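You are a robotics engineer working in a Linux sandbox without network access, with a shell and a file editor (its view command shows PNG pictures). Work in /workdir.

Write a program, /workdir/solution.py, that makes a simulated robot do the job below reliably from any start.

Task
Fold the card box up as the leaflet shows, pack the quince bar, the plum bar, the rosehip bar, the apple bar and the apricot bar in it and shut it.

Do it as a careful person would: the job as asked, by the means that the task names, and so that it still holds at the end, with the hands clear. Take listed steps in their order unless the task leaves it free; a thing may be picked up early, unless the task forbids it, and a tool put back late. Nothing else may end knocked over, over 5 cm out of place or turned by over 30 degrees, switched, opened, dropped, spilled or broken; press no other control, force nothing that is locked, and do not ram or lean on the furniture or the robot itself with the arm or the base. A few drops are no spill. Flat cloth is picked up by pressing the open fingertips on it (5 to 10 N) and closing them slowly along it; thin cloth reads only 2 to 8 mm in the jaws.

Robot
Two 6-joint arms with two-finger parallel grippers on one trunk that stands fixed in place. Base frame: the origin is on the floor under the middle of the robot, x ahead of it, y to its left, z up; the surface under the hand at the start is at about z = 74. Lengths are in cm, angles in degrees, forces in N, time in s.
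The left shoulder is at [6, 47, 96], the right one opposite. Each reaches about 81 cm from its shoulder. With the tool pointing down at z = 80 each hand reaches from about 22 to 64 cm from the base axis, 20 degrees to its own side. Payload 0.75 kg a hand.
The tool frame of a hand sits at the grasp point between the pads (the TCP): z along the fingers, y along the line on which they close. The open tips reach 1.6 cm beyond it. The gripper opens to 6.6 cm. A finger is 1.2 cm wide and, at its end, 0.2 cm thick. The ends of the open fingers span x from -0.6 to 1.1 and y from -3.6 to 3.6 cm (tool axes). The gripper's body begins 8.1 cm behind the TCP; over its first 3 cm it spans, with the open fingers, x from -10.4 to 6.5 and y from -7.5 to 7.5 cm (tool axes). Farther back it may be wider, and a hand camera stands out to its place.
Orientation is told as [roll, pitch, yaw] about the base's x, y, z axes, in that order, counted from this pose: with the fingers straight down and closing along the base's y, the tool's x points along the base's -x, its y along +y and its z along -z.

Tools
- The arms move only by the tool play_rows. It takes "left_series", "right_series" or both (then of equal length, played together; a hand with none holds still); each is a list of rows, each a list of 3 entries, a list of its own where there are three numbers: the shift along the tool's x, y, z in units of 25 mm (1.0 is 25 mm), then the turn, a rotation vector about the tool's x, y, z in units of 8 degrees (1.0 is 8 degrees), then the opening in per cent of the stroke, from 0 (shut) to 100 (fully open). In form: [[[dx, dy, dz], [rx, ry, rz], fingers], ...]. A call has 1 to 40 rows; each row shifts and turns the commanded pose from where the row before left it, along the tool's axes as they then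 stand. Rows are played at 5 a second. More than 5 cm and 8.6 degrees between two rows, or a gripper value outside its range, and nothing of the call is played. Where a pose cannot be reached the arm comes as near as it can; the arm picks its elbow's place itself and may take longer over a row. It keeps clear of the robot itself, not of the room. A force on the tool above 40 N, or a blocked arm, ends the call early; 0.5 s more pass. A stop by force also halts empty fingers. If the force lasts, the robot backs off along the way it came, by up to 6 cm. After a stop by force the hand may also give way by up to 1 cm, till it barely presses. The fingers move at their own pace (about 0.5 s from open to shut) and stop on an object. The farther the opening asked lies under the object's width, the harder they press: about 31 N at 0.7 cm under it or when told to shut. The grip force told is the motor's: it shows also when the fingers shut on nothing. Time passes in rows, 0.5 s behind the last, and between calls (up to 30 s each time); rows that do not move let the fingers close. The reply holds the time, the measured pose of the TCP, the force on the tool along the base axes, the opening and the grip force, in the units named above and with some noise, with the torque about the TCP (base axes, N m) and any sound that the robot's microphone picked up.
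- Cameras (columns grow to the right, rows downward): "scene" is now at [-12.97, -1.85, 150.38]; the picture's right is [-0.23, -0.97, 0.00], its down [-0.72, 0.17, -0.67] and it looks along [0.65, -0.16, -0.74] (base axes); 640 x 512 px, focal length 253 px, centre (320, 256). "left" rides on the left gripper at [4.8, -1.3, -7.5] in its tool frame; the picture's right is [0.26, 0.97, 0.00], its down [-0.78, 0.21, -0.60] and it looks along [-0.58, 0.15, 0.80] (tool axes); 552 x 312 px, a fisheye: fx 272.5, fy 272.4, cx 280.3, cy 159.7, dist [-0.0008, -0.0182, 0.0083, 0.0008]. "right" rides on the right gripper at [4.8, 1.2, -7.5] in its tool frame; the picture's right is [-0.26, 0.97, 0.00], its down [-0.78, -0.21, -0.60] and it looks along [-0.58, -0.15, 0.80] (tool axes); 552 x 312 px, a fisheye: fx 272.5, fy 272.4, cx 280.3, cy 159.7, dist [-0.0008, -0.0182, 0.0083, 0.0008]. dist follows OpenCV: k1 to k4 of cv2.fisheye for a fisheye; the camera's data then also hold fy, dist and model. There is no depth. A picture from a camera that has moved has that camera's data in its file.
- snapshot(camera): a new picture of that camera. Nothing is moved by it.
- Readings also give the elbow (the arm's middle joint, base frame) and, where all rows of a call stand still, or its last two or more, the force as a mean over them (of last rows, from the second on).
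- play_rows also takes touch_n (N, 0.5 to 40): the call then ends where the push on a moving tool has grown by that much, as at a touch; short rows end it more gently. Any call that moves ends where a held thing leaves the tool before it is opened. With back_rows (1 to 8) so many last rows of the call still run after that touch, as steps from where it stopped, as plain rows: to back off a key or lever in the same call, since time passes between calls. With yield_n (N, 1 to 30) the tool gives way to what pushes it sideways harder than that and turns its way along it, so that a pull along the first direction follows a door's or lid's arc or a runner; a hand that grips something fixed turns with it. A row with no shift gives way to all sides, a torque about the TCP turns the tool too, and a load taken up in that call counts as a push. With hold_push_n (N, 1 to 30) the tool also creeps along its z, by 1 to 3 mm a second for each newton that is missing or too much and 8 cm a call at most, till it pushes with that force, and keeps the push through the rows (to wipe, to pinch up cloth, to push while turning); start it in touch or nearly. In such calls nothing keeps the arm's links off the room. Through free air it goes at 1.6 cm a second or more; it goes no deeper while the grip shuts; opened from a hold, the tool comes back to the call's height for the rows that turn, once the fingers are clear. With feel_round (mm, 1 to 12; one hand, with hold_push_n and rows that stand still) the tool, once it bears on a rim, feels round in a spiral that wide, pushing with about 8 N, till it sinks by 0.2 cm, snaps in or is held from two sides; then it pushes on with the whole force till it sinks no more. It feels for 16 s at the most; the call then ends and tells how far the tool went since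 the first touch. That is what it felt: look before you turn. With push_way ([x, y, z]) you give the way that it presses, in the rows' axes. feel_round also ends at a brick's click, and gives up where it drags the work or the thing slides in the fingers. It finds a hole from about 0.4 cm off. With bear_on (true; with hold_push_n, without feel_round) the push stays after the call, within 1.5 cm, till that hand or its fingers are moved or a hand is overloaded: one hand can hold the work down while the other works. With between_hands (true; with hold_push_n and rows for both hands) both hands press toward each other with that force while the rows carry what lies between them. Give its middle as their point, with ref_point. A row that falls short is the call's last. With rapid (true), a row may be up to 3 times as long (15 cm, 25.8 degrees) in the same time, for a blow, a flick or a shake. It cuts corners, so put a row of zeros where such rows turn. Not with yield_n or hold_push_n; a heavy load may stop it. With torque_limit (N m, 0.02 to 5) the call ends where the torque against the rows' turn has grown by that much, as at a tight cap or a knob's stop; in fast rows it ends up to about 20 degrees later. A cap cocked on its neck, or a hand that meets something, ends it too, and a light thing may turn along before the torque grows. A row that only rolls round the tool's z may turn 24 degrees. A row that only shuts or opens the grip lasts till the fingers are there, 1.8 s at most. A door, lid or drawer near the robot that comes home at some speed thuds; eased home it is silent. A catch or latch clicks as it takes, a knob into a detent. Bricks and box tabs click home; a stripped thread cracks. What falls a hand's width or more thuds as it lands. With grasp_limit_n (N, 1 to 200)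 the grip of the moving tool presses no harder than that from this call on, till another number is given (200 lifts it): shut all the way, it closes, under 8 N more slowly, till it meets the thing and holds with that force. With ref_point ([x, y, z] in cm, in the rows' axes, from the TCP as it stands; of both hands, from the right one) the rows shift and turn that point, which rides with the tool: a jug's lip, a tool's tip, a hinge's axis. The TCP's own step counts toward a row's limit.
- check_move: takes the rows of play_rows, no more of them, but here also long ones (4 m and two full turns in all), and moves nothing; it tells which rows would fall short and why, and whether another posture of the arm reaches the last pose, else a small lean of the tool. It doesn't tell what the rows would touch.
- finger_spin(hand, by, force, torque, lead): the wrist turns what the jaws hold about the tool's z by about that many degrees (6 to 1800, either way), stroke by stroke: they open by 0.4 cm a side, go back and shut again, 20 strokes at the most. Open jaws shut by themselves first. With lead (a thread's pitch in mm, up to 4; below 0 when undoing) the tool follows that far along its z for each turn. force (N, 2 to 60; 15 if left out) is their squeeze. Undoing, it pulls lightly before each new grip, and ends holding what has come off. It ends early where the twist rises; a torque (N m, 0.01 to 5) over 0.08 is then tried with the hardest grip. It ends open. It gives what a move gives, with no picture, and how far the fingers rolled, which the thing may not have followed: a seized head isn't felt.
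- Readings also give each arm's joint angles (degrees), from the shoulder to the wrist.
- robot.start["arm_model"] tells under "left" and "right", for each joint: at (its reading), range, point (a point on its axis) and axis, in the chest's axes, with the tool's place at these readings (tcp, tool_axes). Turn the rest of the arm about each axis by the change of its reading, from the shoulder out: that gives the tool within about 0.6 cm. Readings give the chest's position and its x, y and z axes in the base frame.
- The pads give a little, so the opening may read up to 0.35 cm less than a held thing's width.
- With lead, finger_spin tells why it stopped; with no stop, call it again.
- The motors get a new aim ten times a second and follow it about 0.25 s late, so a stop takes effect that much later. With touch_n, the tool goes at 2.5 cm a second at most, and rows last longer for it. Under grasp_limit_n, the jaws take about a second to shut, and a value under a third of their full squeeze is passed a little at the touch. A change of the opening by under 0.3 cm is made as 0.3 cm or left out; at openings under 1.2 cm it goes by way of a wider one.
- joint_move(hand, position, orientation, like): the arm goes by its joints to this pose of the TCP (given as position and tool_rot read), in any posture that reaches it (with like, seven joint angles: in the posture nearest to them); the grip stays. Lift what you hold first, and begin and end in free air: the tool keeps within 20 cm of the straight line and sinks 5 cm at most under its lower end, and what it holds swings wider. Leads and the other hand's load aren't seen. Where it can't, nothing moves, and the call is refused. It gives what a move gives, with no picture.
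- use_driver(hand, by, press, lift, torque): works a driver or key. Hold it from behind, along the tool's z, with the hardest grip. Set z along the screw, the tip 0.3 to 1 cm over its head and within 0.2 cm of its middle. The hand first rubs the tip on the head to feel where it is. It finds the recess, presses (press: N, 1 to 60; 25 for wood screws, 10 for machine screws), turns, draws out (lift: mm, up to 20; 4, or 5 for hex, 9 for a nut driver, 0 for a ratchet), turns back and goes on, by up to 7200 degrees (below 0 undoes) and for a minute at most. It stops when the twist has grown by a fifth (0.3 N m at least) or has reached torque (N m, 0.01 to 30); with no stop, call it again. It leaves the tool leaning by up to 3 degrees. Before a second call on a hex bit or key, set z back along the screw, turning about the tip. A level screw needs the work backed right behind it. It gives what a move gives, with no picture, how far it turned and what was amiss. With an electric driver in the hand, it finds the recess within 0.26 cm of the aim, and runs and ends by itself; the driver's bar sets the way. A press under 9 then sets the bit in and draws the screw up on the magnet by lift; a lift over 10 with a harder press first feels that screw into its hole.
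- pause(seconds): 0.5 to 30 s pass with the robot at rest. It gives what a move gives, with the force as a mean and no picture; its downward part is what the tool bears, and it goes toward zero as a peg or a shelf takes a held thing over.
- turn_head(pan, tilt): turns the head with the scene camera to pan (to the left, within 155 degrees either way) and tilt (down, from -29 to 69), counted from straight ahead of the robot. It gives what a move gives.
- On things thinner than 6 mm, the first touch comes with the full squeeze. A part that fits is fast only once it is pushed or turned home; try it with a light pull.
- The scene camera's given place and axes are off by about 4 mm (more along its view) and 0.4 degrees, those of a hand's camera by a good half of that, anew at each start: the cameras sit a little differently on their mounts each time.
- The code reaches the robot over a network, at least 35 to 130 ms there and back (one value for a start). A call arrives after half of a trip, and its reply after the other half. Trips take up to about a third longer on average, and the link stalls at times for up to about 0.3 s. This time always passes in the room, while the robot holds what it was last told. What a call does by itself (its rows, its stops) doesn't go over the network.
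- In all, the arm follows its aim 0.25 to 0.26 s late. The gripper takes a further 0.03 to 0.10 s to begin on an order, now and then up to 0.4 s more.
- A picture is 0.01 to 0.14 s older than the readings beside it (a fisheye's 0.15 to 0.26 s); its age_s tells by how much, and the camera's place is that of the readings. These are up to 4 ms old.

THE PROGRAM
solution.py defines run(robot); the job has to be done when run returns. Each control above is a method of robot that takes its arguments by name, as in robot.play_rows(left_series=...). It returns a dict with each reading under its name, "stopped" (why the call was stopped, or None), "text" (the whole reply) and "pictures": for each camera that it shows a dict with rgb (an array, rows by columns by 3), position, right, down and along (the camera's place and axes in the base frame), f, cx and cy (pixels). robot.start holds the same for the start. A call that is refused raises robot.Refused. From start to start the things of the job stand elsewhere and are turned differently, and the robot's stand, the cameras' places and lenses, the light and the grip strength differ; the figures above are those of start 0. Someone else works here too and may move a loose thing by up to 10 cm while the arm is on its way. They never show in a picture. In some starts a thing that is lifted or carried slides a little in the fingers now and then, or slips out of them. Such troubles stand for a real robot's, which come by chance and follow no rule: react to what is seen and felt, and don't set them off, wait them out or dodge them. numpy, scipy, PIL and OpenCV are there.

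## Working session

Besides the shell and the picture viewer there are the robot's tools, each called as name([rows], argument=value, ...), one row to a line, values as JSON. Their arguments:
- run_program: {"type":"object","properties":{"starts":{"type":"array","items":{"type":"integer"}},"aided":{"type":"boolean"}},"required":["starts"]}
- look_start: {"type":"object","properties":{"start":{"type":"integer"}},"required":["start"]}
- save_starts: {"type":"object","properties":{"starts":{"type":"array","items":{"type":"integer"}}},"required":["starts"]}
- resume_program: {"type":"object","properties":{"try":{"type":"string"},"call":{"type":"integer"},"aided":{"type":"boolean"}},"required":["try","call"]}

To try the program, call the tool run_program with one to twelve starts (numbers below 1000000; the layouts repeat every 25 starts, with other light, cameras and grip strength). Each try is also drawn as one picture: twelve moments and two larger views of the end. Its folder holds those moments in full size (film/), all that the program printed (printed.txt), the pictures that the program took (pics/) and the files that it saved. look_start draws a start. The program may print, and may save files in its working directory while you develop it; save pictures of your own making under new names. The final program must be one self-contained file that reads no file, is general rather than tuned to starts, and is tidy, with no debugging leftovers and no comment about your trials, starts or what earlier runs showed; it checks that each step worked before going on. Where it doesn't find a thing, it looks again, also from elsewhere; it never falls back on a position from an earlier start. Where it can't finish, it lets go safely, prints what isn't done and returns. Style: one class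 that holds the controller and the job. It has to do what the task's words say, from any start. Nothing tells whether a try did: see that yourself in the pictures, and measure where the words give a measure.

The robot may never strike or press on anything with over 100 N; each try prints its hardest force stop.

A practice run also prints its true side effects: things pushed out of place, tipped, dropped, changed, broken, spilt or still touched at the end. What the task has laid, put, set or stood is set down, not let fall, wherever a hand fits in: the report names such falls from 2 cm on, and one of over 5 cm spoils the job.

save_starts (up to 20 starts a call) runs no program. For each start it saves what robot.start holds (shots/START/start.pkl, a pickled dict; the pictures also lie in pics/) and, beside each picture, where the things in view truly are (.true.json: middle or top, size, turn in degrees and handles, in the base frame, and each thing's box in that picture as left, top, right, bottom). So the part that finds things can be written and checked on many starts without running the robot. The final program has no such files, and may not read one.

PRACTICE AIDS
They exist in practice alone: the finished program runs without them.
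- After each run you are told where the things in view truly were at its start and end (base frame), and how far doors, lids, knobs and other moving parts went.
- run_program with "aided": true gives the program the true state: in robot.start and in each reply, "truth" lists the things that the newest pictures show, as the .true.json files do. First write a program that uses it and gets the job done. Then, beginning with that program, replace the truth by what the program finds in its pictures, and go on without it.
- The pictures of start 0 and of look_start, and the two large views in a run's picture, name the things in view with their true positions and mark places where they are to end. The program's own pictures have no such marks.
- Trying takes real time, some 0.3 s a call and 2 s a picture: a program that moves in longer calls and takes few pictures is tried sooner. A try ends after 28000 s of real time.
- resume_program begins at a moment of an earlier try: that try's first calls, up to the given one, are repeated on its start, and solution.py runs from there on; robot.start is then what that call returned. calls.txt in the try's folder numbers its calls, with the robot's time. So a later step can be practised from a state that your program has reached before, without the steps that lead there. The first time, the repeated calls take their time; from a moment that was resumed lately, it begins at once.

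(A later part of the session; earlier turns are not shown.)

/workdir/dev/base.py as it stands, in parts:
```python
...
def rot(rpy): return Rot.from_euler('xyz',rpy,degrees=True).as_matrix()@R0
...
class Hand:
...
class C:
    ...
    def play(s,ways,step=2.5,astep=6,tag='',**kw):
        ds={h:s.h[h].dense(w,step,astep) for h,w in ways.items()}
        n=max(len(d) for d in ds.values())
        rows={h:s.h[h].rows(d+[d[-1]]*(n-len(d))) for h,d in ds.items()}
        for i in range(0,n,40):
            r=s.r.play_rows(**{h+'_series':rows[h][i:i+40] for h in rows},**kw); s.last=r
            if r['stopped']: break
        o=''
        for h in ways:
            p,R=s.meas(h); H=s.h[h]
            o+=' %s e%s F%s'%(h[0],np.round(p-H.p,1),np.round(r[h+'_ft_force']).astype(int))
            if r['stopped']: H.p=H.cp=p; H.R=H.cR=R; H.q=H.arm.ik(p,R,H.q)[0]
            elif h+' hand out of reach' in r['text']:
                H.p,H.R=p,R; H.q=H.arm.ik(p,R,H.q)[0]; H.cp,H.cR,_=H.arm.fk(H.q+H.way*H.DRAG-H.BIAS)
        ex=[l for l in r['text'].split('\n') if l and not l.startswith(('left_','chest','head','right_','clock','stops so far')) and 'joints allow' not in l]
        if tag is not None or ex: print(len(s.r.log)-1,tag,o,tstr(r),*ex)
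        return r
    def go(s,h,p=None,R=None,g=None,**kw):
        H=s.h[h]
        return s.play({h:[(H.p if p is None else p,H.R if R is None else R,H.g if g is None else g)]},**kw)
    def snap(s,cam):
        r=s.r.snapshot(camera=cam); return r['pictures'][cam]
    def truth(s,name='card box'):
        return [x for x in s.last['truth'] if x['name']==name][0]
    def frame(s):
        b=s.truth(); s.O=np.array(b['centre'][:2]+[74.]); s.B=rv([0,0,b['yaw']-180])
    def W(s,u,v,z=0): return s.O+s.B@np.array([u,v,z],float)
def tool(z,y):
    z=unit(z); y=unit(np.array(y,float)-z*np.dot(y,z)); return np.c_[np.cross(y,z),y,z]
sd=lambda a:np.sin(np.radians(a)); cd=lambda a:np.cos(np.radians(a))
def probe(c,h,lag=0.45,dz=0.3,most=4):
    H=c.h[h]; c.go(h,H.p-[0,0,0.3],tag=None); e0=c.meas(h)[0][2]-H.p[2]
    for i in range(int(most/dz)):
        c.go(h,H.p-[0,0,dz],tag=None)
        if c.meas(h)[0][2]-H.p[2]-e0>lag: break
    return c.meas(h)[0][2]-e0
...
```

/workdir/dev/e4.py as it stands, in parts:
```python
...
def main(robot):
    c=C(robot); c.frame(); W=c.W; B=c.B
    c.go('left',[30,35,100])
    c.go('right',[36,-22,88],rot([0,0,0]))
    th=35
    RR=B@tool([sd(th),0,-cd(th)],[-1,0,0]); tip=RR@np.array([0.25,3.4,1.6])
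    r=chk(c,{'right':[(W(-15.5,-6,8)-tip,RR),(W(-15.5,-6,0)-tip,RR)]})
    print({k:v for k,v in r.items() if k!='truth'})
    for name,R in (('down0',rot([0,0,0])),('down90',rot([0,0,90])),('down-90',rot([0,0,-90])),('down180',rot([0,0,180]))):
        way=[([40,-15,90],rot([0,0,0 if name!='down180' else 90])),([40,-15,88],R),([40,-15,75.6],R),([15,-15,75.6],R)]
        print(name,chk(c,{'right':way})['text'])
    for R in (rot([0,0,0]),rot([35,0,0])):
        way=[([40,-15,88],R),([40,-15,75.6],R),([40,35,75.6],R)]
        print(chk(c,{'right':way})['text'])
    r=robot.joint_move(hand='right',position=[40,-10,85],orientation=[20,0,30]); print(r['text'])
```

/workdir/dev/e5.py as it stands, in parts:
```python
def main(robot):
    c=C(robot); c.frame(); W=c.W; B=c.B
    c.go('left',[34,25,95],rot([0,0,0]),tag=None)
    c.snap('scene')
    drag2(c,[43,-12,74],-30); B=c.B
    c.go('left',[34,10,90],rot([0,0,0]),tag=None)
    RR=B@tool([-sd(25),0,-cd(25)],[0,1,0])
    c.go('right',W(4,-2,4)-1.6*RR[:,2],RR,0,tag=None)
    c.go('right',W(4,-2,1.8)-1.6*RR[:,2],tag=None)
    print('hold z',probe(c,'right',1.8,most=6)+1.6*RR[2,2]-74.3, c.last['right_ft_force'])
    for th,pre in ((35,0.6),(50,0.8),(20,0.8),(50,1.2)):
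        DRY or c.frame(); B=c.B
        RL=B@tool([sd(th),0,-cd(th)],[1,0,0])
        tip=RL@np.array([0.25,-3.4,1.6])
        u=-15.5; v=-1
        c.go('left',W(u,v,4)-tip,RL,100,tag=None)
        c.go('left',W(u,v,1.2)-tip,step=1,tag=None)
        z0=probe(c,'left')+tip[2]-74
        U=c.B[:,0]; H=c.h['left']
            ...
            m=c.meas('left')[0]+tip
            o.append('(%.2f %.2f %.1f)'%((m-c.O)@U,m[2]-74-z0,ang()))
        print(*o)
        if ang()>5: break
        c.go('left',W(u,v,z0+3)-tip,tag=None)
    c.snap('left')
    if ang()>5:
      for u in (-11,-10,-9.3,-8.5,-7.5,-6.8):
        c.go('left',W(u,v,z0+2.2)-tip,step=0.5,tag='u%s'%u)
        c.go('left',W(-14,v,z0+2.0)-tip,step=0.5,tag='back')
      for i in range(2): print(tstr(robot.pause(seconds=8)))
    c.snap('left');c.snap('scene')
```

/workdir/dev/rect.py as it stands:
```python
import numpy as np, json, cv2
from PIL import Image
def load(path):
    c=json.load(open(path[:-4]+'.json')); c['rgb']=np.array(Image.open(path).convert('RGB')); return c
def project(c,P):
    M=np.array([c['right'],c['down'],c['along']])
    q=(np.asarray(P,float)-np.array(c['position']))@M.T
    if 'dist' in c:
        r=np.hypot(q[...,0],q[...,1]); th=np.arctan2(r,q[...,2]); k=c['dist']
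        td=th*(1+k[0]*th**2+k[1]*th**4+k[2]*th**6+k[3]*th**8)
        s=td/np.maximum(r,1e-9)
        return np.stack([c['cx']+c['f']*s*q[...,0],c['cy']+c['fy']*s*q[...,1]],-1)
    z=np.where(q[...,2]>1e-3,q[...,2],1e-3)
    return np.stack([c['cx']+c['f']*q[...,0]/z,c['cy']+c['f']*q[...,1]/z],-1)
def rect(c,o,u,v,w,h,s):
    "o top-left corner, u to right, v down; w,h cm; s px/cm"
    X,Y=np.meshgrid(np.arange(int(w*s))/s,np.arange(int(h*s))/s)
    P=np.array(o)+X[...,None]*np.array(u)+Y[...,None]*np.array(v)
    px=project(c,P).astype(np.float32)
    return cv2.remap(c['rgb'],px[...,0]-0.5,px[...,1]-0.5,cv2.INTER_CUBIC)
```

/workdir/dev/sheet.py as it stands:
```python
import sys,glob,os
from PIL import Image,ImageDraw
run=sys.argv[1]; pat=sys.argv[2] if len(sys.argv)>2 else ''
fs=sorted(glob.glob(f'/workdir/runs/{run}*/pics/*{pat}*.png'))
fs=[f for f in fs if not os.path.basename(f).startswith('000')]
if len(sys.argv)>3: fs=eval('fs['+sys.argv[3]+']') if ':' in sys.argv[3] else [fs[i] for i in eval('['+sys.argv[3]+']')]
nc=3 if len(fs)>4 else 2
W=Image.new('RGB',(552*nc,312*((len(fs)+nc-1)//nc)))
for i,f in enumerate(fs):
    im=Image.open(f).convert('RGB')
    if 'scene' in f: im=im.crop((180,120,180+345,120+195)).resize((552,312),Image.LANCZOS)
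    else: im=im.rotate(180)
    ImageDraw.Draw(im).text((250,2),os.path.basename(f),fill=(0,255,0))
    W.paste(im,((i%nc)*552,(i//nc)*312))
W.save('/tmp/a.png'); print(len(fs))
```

```bash
cd /workdir && head -12 runs/018_start17/printed.txt | cut -c1-330; sed -i "s/                H.p,H.R=p,R; H.q=H.arm.ik(p,R,H.q)\[0\]; H.cp/                s.short=getattr(s,'short',0)+1; assert s.short<4,r['text'][-300:]\n&/" dev/base.py; python3 - <<'EOF'
import pickle
L=pickle.load(open('/workdir/runs/018_start17/log.pkl','rb'))
for i in range(3,20):
    r=L[i][2]; t=[x for x in r['truth'] if x['name']=='card box'][0]
    print(i,r['left_position'],r['left_ft_force'],r['right_position'],r['right_ft_force'],t['centre'],t['yaw'])
EOF
```

```text
22 drag  l e[-0.  -0.5  0.6] F[-13  12   8] r e[1.1 0.3 1.1] F[10  0  7] box [40.3, -10.8, 74.2] y-11 t0 
23 up  l e[ 0.2  0.1 -0.6] F[ 4 -3 -6] r e[0.  0.5 0.4] F[ 1  0 -5] box [40.3, -10.7, 74.2] y-11 t0 
hold z 0.3900000000000148 [-10.6, -9.7, 18.7]
38 None  l e[0.5 0.1 2.8] F[-2 16  5] box [40.4, -10.6, 74.1] y-11 t0  left hand out of reach, approached as far as the arm can: row 1 (row 1: the arm would meet the robot's body; short by 1.6 cm and 1.0 degrees)
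39 None  l e[ 0.  -0.   0.3] F[-2 16  5] box [40.4, -10.5, 74.1] y-11 t0  left hand out of reach, approached as far as the arm can: row 1 (row 1: the arm would meet the robot's body; short by 0.5 cm and 0.0 degrees)
40 None  l e[ 0.  -0.   0.3] F[-1 16  5] box [40.4, -10.5, 74.1] y-11 t0  left hand out of reach, approached as far as the arm can: row 1 (row 1: the arm would meet the robot's body; short by 0.5 cm and 0.0 degrees)
41 None  l e[ 0.  -0.   0.3] F[-3 15  5] box [40.4, -10.5, 74.1] y-11 t0  left hand out of reach, approached as far as the arm can: row 1 (row 1: the arm would meet the robot's body; short by 0.3 cm and 0.0 degrees)
43 None  l e[0.  0.  0.6] F[-2 14  5] box [40.4, -10.5, 74.1] y-11 t0  left hand out of reach, approached as far as the arm can: row 1 (row 1: the arm would meet the robot's body; short by 0.3 cm and 0.0 degrees)
44 None  l e[-0.  -0.   0.3] F[-3 14  4] box [40.4, -10.5, 74.1] y-11 t0  left hand out of reach, approached as far as the arm can: row 1 (row 1: the arm would meet the robot's body; short by 0.3 cm and 0.0 degrees)
46 None  l e[ 0.  -0.   0.6] F[-1 12  4] box [40.4, -10.5, 74.1] y-11 t0  left hand out of reach, approached as far as the arm can: row 1 (row 1: the arm would meet the robot's body; short by 0.3 cm and 0.0 degrees)
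47 None  l e[ 0.  -0.   0.3] F[-2 12  5] box [40.4, -10.5, 74.1] y-11 t0  left hand out of reach, approached as far as the arm can: row 1 (row 1: the arm would meet the robot's body; short by 0.3 cm and 0.0 degrees)
49 None  l e[ 0.  -0.   0.6] F[-2 11  5] box [40.5, -10.5, 74.1] y-11 t0  left hand out of reach, approached as far as the arm can: row 1 (row 1: the arm would meet the robot's body; short by 0.3 cm and 0.0 degrees)
3 [34.2, 4.15, 83.37] [-4.6, 9.2, 2.2] [34.46, -6.77, 97.11] [-2.2, -1.8, -0.3] [39.1, -7.8, 74.1] -157.0
4 [34.09, 4.25, 77.24] [-1.3, 3.4, 3.4] [34.46, -6.77, 97.11] [-2.4, -1.7, -1.7] [39.1, -7.8, 74.1] -157.0
5 [34.03, 4.3, 76.85] [-3.6, 8.5, 4.3] [34.46, -6.77, 97.11] [-2.6, -2.4, -1.4] [39.1, -7.8, 74.1] -157.0
6 [34.17, 4.11, 76.67] [-4.0, 7.1, 4.5] [34.46, -6.77, 97.11] [-1.4, -1.6, -0.8] [39.1, -7.8, 74.1] -157.0
7 [34.26, 3.93, 76.43] [-3.5, 8.4, 5.1] [34.46, -6.77, 97.12] [-1.6, -2.3, -1.0] [39.1, -7.8, 74.1] -157.0
8 [34.28, 3.92, 76.25] [-3.1, 7.5, 4.4] [34.47, -6.77, 97.12] [-2.1, -2.0, -0.5] [39.1, -7.8, 74.1] -157.0
9 [34.32, 3.87, 76.13] [-3.2, 9.2, 7.0] [34.47, -6.77, 97.12] [-1.2, -2.0, -0.3] [39.1, -7.9, 74.2] -158.0
10 [34.4, 3.71, 76.15] [-5.3, 9.9, 8.8] [34.47, -6.77, 97.12] [-1.0, -1.3, -1.5] [39.2, -8.0, 74.2] -158.0
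11 [34.42, 3.64, 76.13] [-4.1, 8.1, 9.5] [45.92, -24.45, 83.55] [0.0, -1.2, 4.0] [39.3, -8.1, 74.2] -158.0
12 [34.43, 3.62, 76.13] [-4.0, 7.7, 9.0] [46.03, -24.38, 77.77] [2.3, 0.0, 3.3] [39.3, -8.1, 74.2] -158.0
13 [34.43, 3.61, 76.13] [-3.7, 7.4, 8.4] [46.04, -24.35, 77.38] [1.9, 0.1, 3.4] [39.3, -8.1, 74.2] -158.0
14 [34.44, 3.6, 76.13] [-3.8, 7.1, 8.5] [46.05, -24.37, 77.01] [1.6, 1.1, 3.4] [39.3, -8.1, 74.2] -158.0
15 [34.44, 3.59, 76.13] [-3.4, 6.3, 7.9] [46.05, -24.33, 76.71] [1.2, 1.0, 3.5] [39.3, -8.1, 74.2] -158.0
16 [34.45, 3.59, 76.13] [-4.1, 6.1, 8.0] [46.03, -24.36, 76.42] [1.7, 0.3, 3.5] [39.3, -8.2, 74.2] -158.0
17 [34.47, 3.59, 76.12] [-2.7, 6.3, 8.0] [46.03, -24.35, 76.08] [1.0, 0.8, 4.3] [39.3, -8.2, 74.2] -158.0
18 [34.48, 3.58, 76.12] [-3.0, 6.1, 7.9] [45.99, -24.37, 75.99] [-3.0, -2.6, 8.6] [39.3, -8.2, 74.2] -158.0
19 [34.48, 3.58, 76.12] [-3.6, 6.4, 8.3] [46.0, -24.37, 75.99] [-9.2, -6.7, 13.8] [39.3, -8.2, 74.1] -158.0
```

```bash
cd /workdir
python3 - <<'EOF'
s=open('/workdir/dev/e5.py').read()
i=s.index("    for th,pre in"); 
s='''def main(robot):
    c=C(robot); c.frame(); W=c.W; B=c.B
    c.go('right',[34,-26,92],rot([0,0,0]),tag=None)
    RL=tool([0.45*sd(45),-0.89*sd(45),-cd(45)],[0,1,0])
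    c.go('left',W(4,7,8)-1.6*RL[:,2],RL,0,tag=None)
    c.snap('scene')
    c.go('left',W(4,7,2.5)-1.6*RL[:,2],step=1,tag=None)
    print('left z',probe(c,'left',2.6,most=6)+1.6*RL[2,2]-74.3,c.last['left_ft_force'])
'''+s[i:].replace("'left'","'right'").replace("[1,0,0]","[-1,0,0]").replace("-3.4","3.4").replace("v=-1","v=4").replace("((35,0.6),(50,0.8),(20,0.8),(50,1.2))","((35,0.6),(50,0.8),(28,0.8),(50,1.2))").replace("W(u,v,z0+2.2)","W(u,v-4,z0+2.2)").replace("W(-14,v,","W(-14,v-4,")
open('/workdir/dev/e5.py','w').write(s)
EOF
cat dev/base.py dev/e5.py > solution.py; python3 dev/dry.py 6 | tail -2
```

```text
  File "/workdir/solution.py", line 143, in main
RuntimeError: unreachable left [50.87 -7.57 72.83] [47.46 70.13 46.86 30.68 22.07 14.34]
```

```bash
cd /workdir; ls; cat dev/base.py
```

```text
dev
pics
runs
shots
solution.py
start0
import numpy as np, time, os, pickle
from scipy.spatial.transform import Rotation as Rot
np.set_printoptions(precision=2,suppress=True,linewidth=200)
R0=np.diag([-1.,1,-1])
def rot(rpy): return Rot.from_euler('xyz',rpy,degrees=True).as_matrix()@R0
def rpy_of(R): return Rot.from_matrix(R@R0).as_euler('xyz',degrees=True)
def rv(v): return Rot.from_rotvec(np.radians(v)).as_matrix()
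def rvec(R): return np.degrees(Rot.from_matrix(R).as_rotvec())
def unit(v): v=np.asarray(v,float); return v/np.linalg.norm(v)
class Log:
    def __init__(s,robot):
        s._r=robot; s.start=robot.start; s.Refused=robot.Refused; s.log=[('start',{}, {k:v for k,v in robot.start.items() if k!='pictures'})]
    def __getattr__(s,name):
        f=getattr(s._r,name)
        def g(**kw):
            r=f(**kw)
            s.log.append((name,kw,{k:v for k,v in r.items() if k!='pictures'}))
            return r
        return g
    def save(s): pickle.dump(s.log,open('log.pkl','wb'))
def run(robot):
    robot=Log(robot)
    try: main(robot)
    finally: robot.save()
class Arm:
    J=[0,1,3,4,5,6]
    def __init__(s,m,chest):
        s.q0=np.array(m['at'])[s.J]; s.pt=np.array(m['point'])[s.J]+chest
        s.ax=np.array([unit(m['axis'][j]) for j in s.J]); s.lim=np.array(m['range'])[s.J]
        s.p0=np.array(m['tcp'])+chest; s.R0=Rot.from_matrix(np.array(m['tool_axes']).T).as_matrix()
    def fk(s,q):
        R=np.eye(3); t=np.zeros(3); P=[];A=[]
        for i in range(6):
            P.append(R@s.pt[i]+t); A.append(R@s.ax[i])
            Ri=rv(s.ax[i]*(q[i]-s.q0[i]))
            t=R@(s.pt[i]-Ri@s.pt[i])+t; R=R@Ri
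        p=R@s.p0+t; A=np.array(A); P=np.array(P)
        return p,R@s.R0,np.vstack([np.radians(np.cross(A,p-P)).T,A.T])
    def ik(s,p,R,q):
        q=np.array(q,float)
        for it in range(50):
            p1,R1,J=s.fk(q); e=np.r_[p-p1,rvec(R@R1.T)]
            if np.abs(e).max()<1e-3: return q,True
            dq=np.linalg.solve(J.T@J+1e-4*np.eye(6),J.T@e); q+=dq*min(1,20/np.abs(dq).max())
        return q,False
UP=np.array([0,0,1.])
SHORT={'card box right front ear':'RF','card box right side':'R','card box front wall':'F','card box wall top':'T','card box inner wall':'I','card box right back ear':'RB','card box back wall':'B','card box left front ear':'LF','card box left side':'L','card box left back ear':'LB','card box right lid wing':'RW','card box left lid wing':'LW','card box lid':'Lid','card box lid flap':'Fl'}
def tstr(r):
    t={x['name']:x for x in r.get('truth') or []}
    o=''
    if 'card box' in t: b=t['card box']; o='box %s y%.0f t%s '%(b['centre'],(b['yaw']%360-180),b['tilt'])
    return o+' '.join('%s=%.0f'%(v,t[k]['now']) for k,v in SHORT.items() if k in t and abs(t[k]['now'])>0.6)
class Hand:
    DRAG=np.array([0.28,0.65,0.65,0.15,0.2,0.28]); BIAS=np.array([0,0.2,0.1,0,0,0])
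    def __init__(s,name,st):
        s.name=name; s.arm=Arm(st['arm_model'][name],np.array([0,0,96.]))
        s.q=s.arm.q0.copy(); s.way=np.zeros(6); s.g=100.
        s.p,s.R=s.arm.fk(s.q)[:2]; s.cp,s.cR=s.p,s.R
    def dense(s,way,step,astep):
        p0,Ra,g0=s.p,s.R,s.g; out=[]
        for p,R,g in way:
            p=np.array(p,float); r=rvec(Ra.T@R)
            n=int(max(np.linalg.norm(p-p0)/step,np.linalg.norm(r)/astep)-1e-6)+1
            for i in range(1,n+1): out.append((p0+(p-p0)*i/n,Ra@rv(r*i/n),g0+(g-g0)*i/n))
            p0,Ra,g0=p,R,g
        return out
    def rows(s,poses):
        out=[]
        for p,R,g in poses:
            q,ok=s.arm.ik(p,R,s.q)
            if not ok or np.any(q<s.arm.lim[:,0]) or np.any(q>s.arm.lim[:,1]): raise RuntimeError('unreachable %s %s %s'%(s.name,p,q))
            s.way=np.clip(s.way+(q-s.q)/0.06,-1,1)
            cp,cR,_=s.arm.fk(q+s.way*s.DRAG-s.BIAS)
            out.append([list(s.cR.T@(cp-s.cp)/2.5),list(rvec(s.cR.T@cR)/8),float(np.clip(g,0,100))])
            s.q,s.p,s.R,s.g,s.cp,s.cR=q,p,R,g,cp,cR
        return out
class C:
    def __init__(s,robot):
        s.r=robot; s.last=robot.start
        s.h={h:Hand(h,robot.start) for h in('left','right')}
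    def meas(s,h): return np.array(s.last[h+'_position']),rot(s.last[h+'_tool_rot'])
    def play(s,ways,step=2.5,astep=6,tag='',**kw):
        ds={h:s.h[h].dense(w,step,astep) for h,w in ways.items()}
        n=max(len(d) for d in ds.values())
        rows={h:s.h[h].rows(d+[d[-1]]*(n-len(d))) for h,d in ds.items()}
        for i in range(0,n,40):
            r=s.r.play_rows(**{h+'_series':rows[h][i:i+40] for h in rows},**kw); s.last=r
            if r['stopped']: break
        o=''
        for h in ways:
            p,R=s.meas(h); H=s.h[h]
            o+=' %s e%s F%s'%(h[0],np.round(p-H.p,1),np.round(r[h+'_ft_force']).astype(int))
            if r['stopped']: H.p=H.cp=p; H.R=H.cR=R; H.q=H.arm.ik(p,R,H.q)[0]
            elif h+' hand out of reach' in r['text']:
                s.short=getattr(s,'short',0)+1; assert s.short<4,r['text'][-300:]
                H.p,H.R=p,R; H.q=H.arm.ik(p,R,H.q)[0]; H.cp,H.cR,_=H.arm.fk(H.q+H.way*H.DRAG-H.BIAS)
        ex=[l for l in r['text'].split('\n') if l and not l.startswith(('left_','chest','head','right_','clock','stops so far')) and 'joints allow' not in l]
        if tag is not None or ex: print(len(s.r.log)-1,tag,o,tstr(r),*ex)
        return r
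    def go(s,h,p=None,R=None,g=None,**kw):
        H=s.h[h]
        return s.play({h:[(H.p if p is None else p,H.R if R is None else R,H.g if g is None else g)]},**kw)
    def snap(s,cam):
        r=s.r.snapshot(camera=cam); return r['pictures'][cam]
    def truth(s,name='card box'):
        return [x for x in s.last['truth'] if x['name']==name][0]
    def frame(s):
        b=s.truth(); s.O=np.array(b['centre'][:2]+[74.]); s.B=rv([0,0,b['yaw']-180])
    def W(s,u,v,z=0): return s.O+s.B@np.array([u,v,z],float)
def tool(z,y):
    z=unit(z); y=unit(np.array(y,float)-z*np.dot(y,z)); return np.c_[np.cross(y,z),y,z]
sd=lambda a:np.sin(np.radians(a)); cd=lambda a:np.cos(np.radians(a))
def probe(c,h,lag=0.45,dz=0.3,most=4):
    H=c.h[h]; c.go(h,H.p-[0,0,0.3],tag=None); e0=c.meas(h)[0][2]-H.p[2]
    for i in range(int(most/dz)):
        c.go(h,H.p-[0,0,dz],tag=None)
        if c.meas(h)[0][2]-H.p[2]-e0>lag: break
    return c.meas(h)[0][2]-e0
DRY=os.getcwd()=='/tmp/dry'
def lean(h,P,tilt):
    d=P[:2]-np.array([6,47 if h=='left' else -47]); d=unit(d)
    return tool([d[0]*sd(tilt),d[1]*sd(tilt),-cd(tilt)],[0,1,0] if tilt==0 else np.array([-d[1],d[0],0]))
def drag2(c,O,yaw,a=(0,12),b=(0,-18)):
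    c.frame(); O0=c.O.copy(); y0=rvec(c.B)[2]; zs={}; Rs={}
    for h,pt,t in (('left',a,30),('right',b,0)):
        P=c.W(*pt); R=Rs[h]=lean(h,P,t)
        c.go(h,P+[0,0,8]-1.6*R[:,2],R,0,tag=None); c.go(h,P+[0,0,2]-1.6*R[:,2],tag=None); probe(c,h,0.7); zs[h]=c.h[h].p[2]
    ways={'left':[],'right':[]}
    for t in np.linspace(0,1,21)[1:]:
        c.O=O0+(np.array(O)-O0)*t; c.B=rv([0,0,y0+(yaw-y0)*t])
        for h,pt in (('left',a),('right',b)):
            p=c.W(*pt)-1.6*Rs[h][:,2]; p[2]=zs[h]; ways[h].append((p,Rs[h],0))
    c.play(ways,step=3,tag='drag')
    c.play({h:[(c.h[h].p+[0,0,6],Rs[h],0)] for h in ways},tag='up')
    DRY or c.frame()
```

```bash
cd /workdir; cat dev/e5.py; cat dev/dry.py; cat dev/sheet.py; cat dev/rect.py; ls runs; ls runs/018 runs/018/*| head -50
```

```text
def main(robot):
    c=C(robot); c.frame(); W=c.W; B=c.B
    c.go('right',[34,-26,92],rot([0,0,0]),tag=None)
    RL=tool([0.45*sd(45),-0.89*sd(45),-cd(45)],[0,1,0])
    c.go('left',W(4,7,8)-1.6*RL[:,2],RL,0,tag=None)
    c.snap('scene')
    c.go('left',W(4,7,2.5)-1.6*RL[:,2],step=1,tag=None)
    print('left z',probe(c,'left',2.6,most=6)+1.6*RL[2,2]-74.3,c.last['left_ft_force'])
    for th,pre in ((35,0.6),(50,0.8),(28,0.8),(50,1.2)):
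        DRY or c.frame(); B=c.B
        RL=B@tool([sd(th),0,-cd(th)],[-1,0,0])
        tip=RL@np.array([0.25,3.4,1.6])
        u=-15.5; v=4
        c.go('right',W(u,v,4)-tip,RL,100,tag=None)
        c.go('right',W(u,v,1.2)-tip,step=1,tag=None)
        z0=probe(c,'right')+tip[2]-74
        U=c.B[:,0]; H=c.h['right']
        ang=lambda:c.truth('card box right side')['now']
        es=[]
        for i in range(16):
            u+=0.25 if i else 0.6; c.go('right',W(u,v,z0-0.1)-tip,step=0.3,tag=None)
            e=(H.p-c.meas('right')[0])@U; es.append(e)
            if i>1 and e-min(es[1:])>pre: break
        print('th',th,'z0 %.2f u %.2f'%(z0,u),np.array(es),tstr(c.last),ang()); c.snap('right')
        o=[]
        for z in np.arange(0,2.3,0.22):
            c.go('right',W(u+z*0.2,v,z0+z)-tip,step=0.3,tag=None)
            m=c.meas('right')[0]+tip
            o.append('(%.2f %.2f %.1f)'%((m-c.O)@U,m[2]-74-z0,ang()))
        print(*o)
        if ang()>5: break
        c.go('right',W(u,v,z0+3)-tip,tag=None)
    c.snap('right')
    if ang()>5:
      for u in (-11,-10,-9.3,-8.5,-7.5,-6.8):
        c.go('right',W(u,v-4,z0+2.2)-tip,step=0.5,tag='u%s'%u)
        c.go('right',W(-14,v-4,z0+2.0)-tip,step=0.5,tag='back')
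      for i in range(2): print(tstr(robot.pause(seconds=8)))
    c.snap('right');c.snap('scene')
"""Dry run of solution.py with an ideal robot and a frozen truth: catches reach errors and typos."""
import sys,pickle,json,runpy,os,io,contextlib,traceback,numpy as np
from scipy.spatial.transform import Rotation as Rot
R0=np.diag([-1.,1,-1])
class Fake:
    class Refused(Exception): pass
    def __init__(s,n):
        s.start=pickle.load(open(f'/workdir/shots/{n}/start.pkl','rb'))
        t={}
        for c in ('scene','left','right'):
            for x in json.load(open(f'/workdir/shots/{n}/pics/000_{c}.true.json'))['things']: t[x['name']]=x
        for k in ('card box lid flap','card box lid','card box left lid wing','card box right lid wing','card box left back ear','card box right back ear','card box left front ear','card box left side'): t.setdefault(k,{'name':k,'now':0})
        s.start['truth']=list(t.values()); s.st={k:v for k,v in s.start.items() if k!='pictures'}; s.n=0
    def play_rows(s,**kw):
        for h in('left','right'):
            p=np.array(s.st[h+'_position']);R=Rot.from_euler('xyz',s.st[h+'_tool_rot'],degrees=True).as_matrix()@R0
            assert len(kw.get(h+'_series',[]))<=40
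            for r in kw.get(h+'_series',[]):
                assert np.linalg.norm(r[0])<=2 and np.linalg.norm(r[1])<=8.6/8+1e-6,r
                p=p+R@np.array(r[0])*2.5; R=R@Rot.from_rotvec(np.radians(np.array(r[1])*8)).as_matrix()
            s.st[h+'_position']=list(p); s.st[h+'_tool_rot']=list(Rot.from_matrix(R@R0).as_euler('xyz',degrees=True))
        return dict(s.st)
    def pause(s,**k): return dict(s.st)
    def turn_head(s,**k): return dict(s.st)
    def snapshot(s,camera): return dict(s.st,pictures=s.start['pictures'])
os.makedirs('/tmp/dry',exist_ok=True); os.chdir('/tmp/dry')
b=io.StringIO()
try:
    with contextlib.redirect_stdout(b): runpy.run_path('/workdir/solution.py')['run'](Fake(int(sys.argv[1])))
    print('dry ok',len(b.getvalue().split('\n')),'lines')
except Exception:
    print(b.getvalue()[-200:]); t=traceback.format_exc().split('\n'); print('\n'.join(l for l in t if 'in main' in l or 'Error:' in l))
import sys,glob,os
from PIL import Image,ImageDraw
run=sys.argv[1]; pat=sys.argv[2] if len(sys.argv)>2 else ''
fs=sorted(glob.glob(f'/workdir/runs/{run}*/pics/*{pat}*.png'))
fs=[f for f in fs if not os.path.basename(f).startswith('000')]
if len(sys.argv)>3: fs=eval('fs['+sys.argv[3]+']') if ':' in sys.argv[3] else [fs[i] for i in eval('['+sys.argv[3]+']')]
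nc=3 if len(fs)>4 else 2
W=Image.new('RGB',(552*nc,312*((len(fs)+nc-1)//nc)))
for i,f in enumerate(fs):
    im=Image.open(f).convert('RGB')
    if 'scene' in f: im=im.crop((180,120,180+345,120+195)).resize((552,312),Image.LANCZOS)
    else: im=im.rotate(180)
    ImageDraw.Draw(im).text((250,2),os.path.basename(f),fill=(0,255,0))
    W.paste(im,((i%nc)*552,(i//nc)*312))
W.save('/tmp/a.png'); print(len(fs))
import numpy as np, json, cv2
from PIL import Image
def load(path):
    c=json.load(open(path[:-4]+'.json')); c['rgb']=np.array(Image.open(path).convert('RGB')); return c
def project(c,P):
    M=np.array([c['right'],c['down'],c['along']])
    q=(np.asarray(P,float)-np.array(c['position']))@M.T
    if 'dist' in c:
        r=np.hypot(q[...,0],q[...,1]); th=np.arctan2(r,q[...,2]); k=c['dist']
        td=th*(1+k[0]*th**2+k[1]*th**4+k[2]*th**6+k[3]*th**8)
        s=td/np.maximum(r,1e-9)
        return np.stack([c['cx']+c['f']*s*q[...,0],c['cy']+c['fy']*s*q[...,1]],-1)
    z=np.where(q[...,2]>1e-3,q[...,2],1e-3)
    return np.stack([c['cx']+c['f']*q[...,0]/z,c['cy']+c['f']*q[...,1]/z],-1)
def rect(c,o,u,v,w,h,s):
    "o top-left corner, u to right, v down; w,h cm; s px/cm"
    X,Y=np.meshgrid(np.arange(int(w*s))/s,np.arange(int(h*s))/s)
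    P=np.array(o)+X[...,None]*np.array(u)+Y[...,None]*np.array(v)
    px=project(c,P).astype(np.float32)
    return cv2.remap(c['rgb'],px[...,0]-0.5,px[...,1]-0.5,cv2.INTER_CUBIC)
003_start0
004_start0
005_start13
006_start13
006_start17
007_start13
008_start13
009_start13
010_start6
011_start6
012_start6
013_start6
014_start6
015_start13
016_start13
017_start17
018_start17ls: cannot access 'runs/018': No such file or directory
ls: cannot access 'runs/018/*': No such file or directory
```

run_program(starts=[6], aided=true)

```text
start 6: the program ran to its end; ended at 177 s after 168 calls; force stops 0; side effects: lt box is still touched; lt box right side is still touched; picture: runs/019_start6/film.png
truly, at the start (base frame, cm): card box middle [45.7, -14.3, 74.1], turned 165.0 degrees; quince bar middle [50.3, 14.4, 74.9], turned 70.0 degrees; card box inside top [45.6, -14.4, 74.3], turned 165.0 degrees; plum bar middle [60.4, 19.0, 74.9], turned 74.0 degrees; rosehip bar middle [29.9, 17.6, 74.9], turned 21.0 degrees; apple bar middle [42.2, 38.0, 74.9], turned 73.0 degrees; apricot bar middle [38.0, 12.3, 74.9], turned -17.0 degrees; card box right side middle [34.8, -11.4, 74.1], turned to 0.0 degrees (shut 90.0, open 0.0); card box right front ear middle [37.9, 0.1, 74.1], turned to 0.0 degrees (shut 90.0, open 0.0); card box front wall middle [48.7, -2.9, 74.1], turned to -0.0 degrees (shut 90.0, open 0.0); card box wall top middle [49.3, -0.6, 74.1], turned to 0.0 degrees (shut 90.0, open 0.0); card box right back ear middle [31.9, -22.7, 74.1], turned to 0.0 degrees (shut 90.0, open 0.0); card box inner wall middle [49.9, 1.6, 74.1], turned to 0.0 degrees (shut 90.0, open 0.0); card box back wall middle [42.7, -25.6, 74.1], turned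 to -0.0 degrees (shut 90.0, open 0.0); card box left side middle [56.5, -17.2, 74.1], turned to 0.0 degrees (shut 90.0, open 0.0); card box left front ear middle [59.6, -5.7, 74.1], turned to 0.0 degrees (shut 90.0, open 0.0)
truly, at the end (base frame, cm): card box middle [47.0, -18.2, 74.5], turned 174.0 degrees; quince bar middle [50.3, 14.4, 74.9], turned 70.0 degrees; card box inside top [47.0, -18.4, 74.6], turned 174.0 degrees; plum bar middle [60.4, 19.0, 74.9], turned 74.0 degrees; rosehip bar middle [29.9, 17.6, 74.9], turned 21.0 degrees; apple bar middle [42.2, 38.0, 74.9], turned 73.0 degrees; apricot bar middle [38.0, 12.3, 74.9], turned -17.0 degrees; card box front wall middle [48.2, -6.6, 74.5], turned to 0.5 degrees (shut 90.0, open 0.0); card box wall top middle [48.5, -4.2, 74.5], turned to -0.0 degrees (shut 90.0, open 0.0); card box right front ear middle [37.2, -5.2, 75.1], turned to 0.0 degrees (shut 90.0, open 0.0); card box right side middle [35.9, -17.1, 75.1], turned to 7.0 degrees (shut 90.0, open 0.0); card box inner wall middle [48.7, -1.8, 74.5], turned to -0.0 degrees (shut 90.0, open 0.0); card box left front ear middle [59.4, -7.6, 74.2], turned to 0.2 degrees (shut 90.0, open 0.0); card box left side middle [58.2, -19.4, 74.1], turned to 2.0 degrees (shut 90.0, open 0.0); card box back wall middle [45.8, -29.9, 74.5], turned to 0.2 degrees (shut 90.0, open 0.0); card box left back ear middle [56.9, -31.0, 74.2], turned to 0.0 degrees (shut 90.0, open 0.0)
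truly, parts that move: card box right side turns from 90 (shut) to 0 (open) degrees: 0 at the start, 0 to 10.7 on the way, 7 at the end; card box right front ear turns from 90 (shut) to 0 (open) degrees: 0 at the start, 0 to 0 on the way, 0 at the end; card box front wall turns from 90 (shut) to 0 (open) degrees: -0 at the start, -0 to 0.5 on the way, 0.5 at the end; card box wall top turns from 90 (shut) to 0 (open) degrees: 0 at the start, 0 to 0 on the way, -0 at the end; card box right back ear turns from 90 (shut) to 0 (open) degrees: 0 at the start, 0 to 0 on the way, 0 at the end; card box inner wall turns from 90 (shut) to 0 (open) degrees: 0 at the start, 0 to 0 on the way, -0 at the end; card box back wall turns from 90 (shut) to 0 (open) degrees: -0 at the start, -0.1 to 0.5 on the way, 0.2 at the end; card box left side turns from 90 (shut) to 0 (open) degrees: 0 at the start, 0 to 2 on the way, 2 at the end
left z 1.1600000000000108 [-8.6, 10.2, 16.1]
th 35 z0 -0.63 u -13.65 [-0.19 -0.07 -0.1   0.06  0.29  0.53] box [46.3, -15.1, 74.1] y-16 t0  -0.0
(-14.20 0.35 -0.0) (-14.12 0.52 -0.0) (-13.28 0.69 -0.0) (-13.26 0.77 -0.0) (-13.28 0.96 -0.0) (-13.26 1.14 -0.0) (-13.28 1.34 -0.0) (-13.21 1.55 -0.0) (-13.22 1.76 -0.0) (-13.14 2.01 -0.0) (-13.15 2.10 -0.0)
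th 50 z0 -1.09 u -11.15 [0.47 0.65 0.79 0.79 0.05 0.21 0.01 0.11 0.21 0.4  0.52 0.62 0.59 0.6  0.64 0.6 ] box [46.3, -15.1, 74.1] y-16 t0  -0.0
(-11.54 0.75 -0.0) (-11.30 0.73 -0.0) (-11.22 0.73 -0.0) (-11.11 0.76 -0.0) (-10.93 0.92 -0.0) (-10.90 1.11 -0.0) (-10.85 1.33 -0.0) (-10.79 1.54 -0.0) (-10.82 1.72 -0.0) (-10.73 1.99 -0.0) (-10.73 2.24 -0.0)
th 28 z0 -0.25 u -13.40 [-0.04 -0.08  0.03  0.06  0.3   0.51  0.78] box [46.3, -15.1, 74.1] y-16 t0  -0.0
(-14.07 0.33 -0.0) (-13.30 0.48 -0.0) (-13.22 0.63 -0.0) (-13.23 0.73 -0.0) (-13.12 1.00 -0.0) (-13.11 1.38 -0.0) (-13.09 1.49 -0.0) (-13.08 1.72 -0.0) (-12.97 1.82 -0.0) (-12.96 2.06 -0.0) (-12.92 2.38 -0.0)
th 50 z0 -1.12 u -12.40 [0.48 0.56 0.58 0.33 0.03 0.24 0.48 0.65 0.88 1.13 1.37] box [46.3, -15.1, 74.2] y-16 t0  -0.0
(-13.77 0.66 -0.0) (-13.74 0.69 -0.0) (-13.38 0.72 0.7) (-13.38 0.73 0.8) (-13.38 0.85 2.4) (-13.36 1.00 4.6) (-13.34 1.03 5.1) (-13.31 1.16 7.3) (-13.32 1.27 7.8) (-13.29 1.38 7.8) (-13.27 1.61 7.8)
153 u-11  r e[-1.   0.8 -0.4] F[  1  13 -11] box [48.0, -17.3, 74.4] y-5 t2 R=7 L=2
154 back  r e[ 1.  -0.7 -0.1] F[ 8  7 -8] box [47.4, -17.7, 74.5] y-4 t2 R=6 L=2
155 u-10  r e[-1.4  1.  -0.3] F[-11  -9   0] box [48.6, -17.2, 74.4] y-4 t2 R=8 L=2
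156 back  r e[ 1.1 -0.8 -0.1] F[  9   8 -11] box [47.5, -17.7, 74.5] y-3 t2 R=7 L=2
157 u-9.3  r e[-1.3  1.1 -0.3] F[-10  -9   2] box [49.4, -17.3, 74.4] y-4 t2 R=9 L=2
158 back  r e[ 1.1 -0.9 -0.1] F[  9   8 -11] box [47.6, -17.8, 74.5] y-3 t2 R=6 L=2
159 u-8.5  r e[-1.4  1.2 -0.2] F[-12  -9   1] box [49.9, -17.5, 74.4] y-5 t2 R=9 L=2
160 back  r e[ 1.1 -0.9 -0.2] F[  9  10 -11] box [47.5, -18.0, 74.4] y-4 t2 R=6 L=2
161 u-7.5  r e[-1.3  1.2 -0.3] F[-10  -8   0] box [51.1, -17.8, 74.3] y-5 t1 R=10 L=1
162 back  r e[ 1.2 -1.  -0.2] F[ 10   8 -13] box [47.5, -18.2, 74.4] y-5 t2 R=7 L=2
163 u-6.8  r e[-1.3  1.3 -0.4] F[-12  -9   0] box [51.6, -18.0, 74.3] y-6 t1 R=11 L=1
164 back  r e[ 1.2 -0.9 -0.3] F[ 10   8 -12] box [47.3, -18.3, 74.4] y-6 t1 R=7 L=1
box [47.1, -18.3, 74.4] y-6 t2 R=7 L=2
box [47.0, -18.2, 74.5] y-6 t2 R=7 L=2
```

View /workdir/start0/pics/000_scene.png

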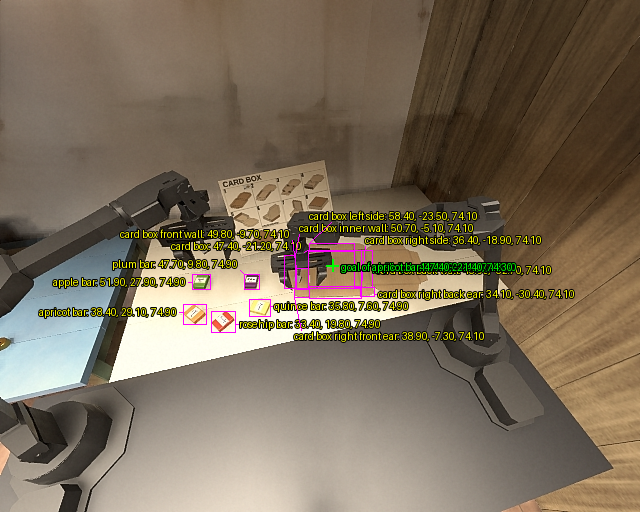

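```bash
cd /workdir; python3 dev/sheet.py 019
```

```text
8
```

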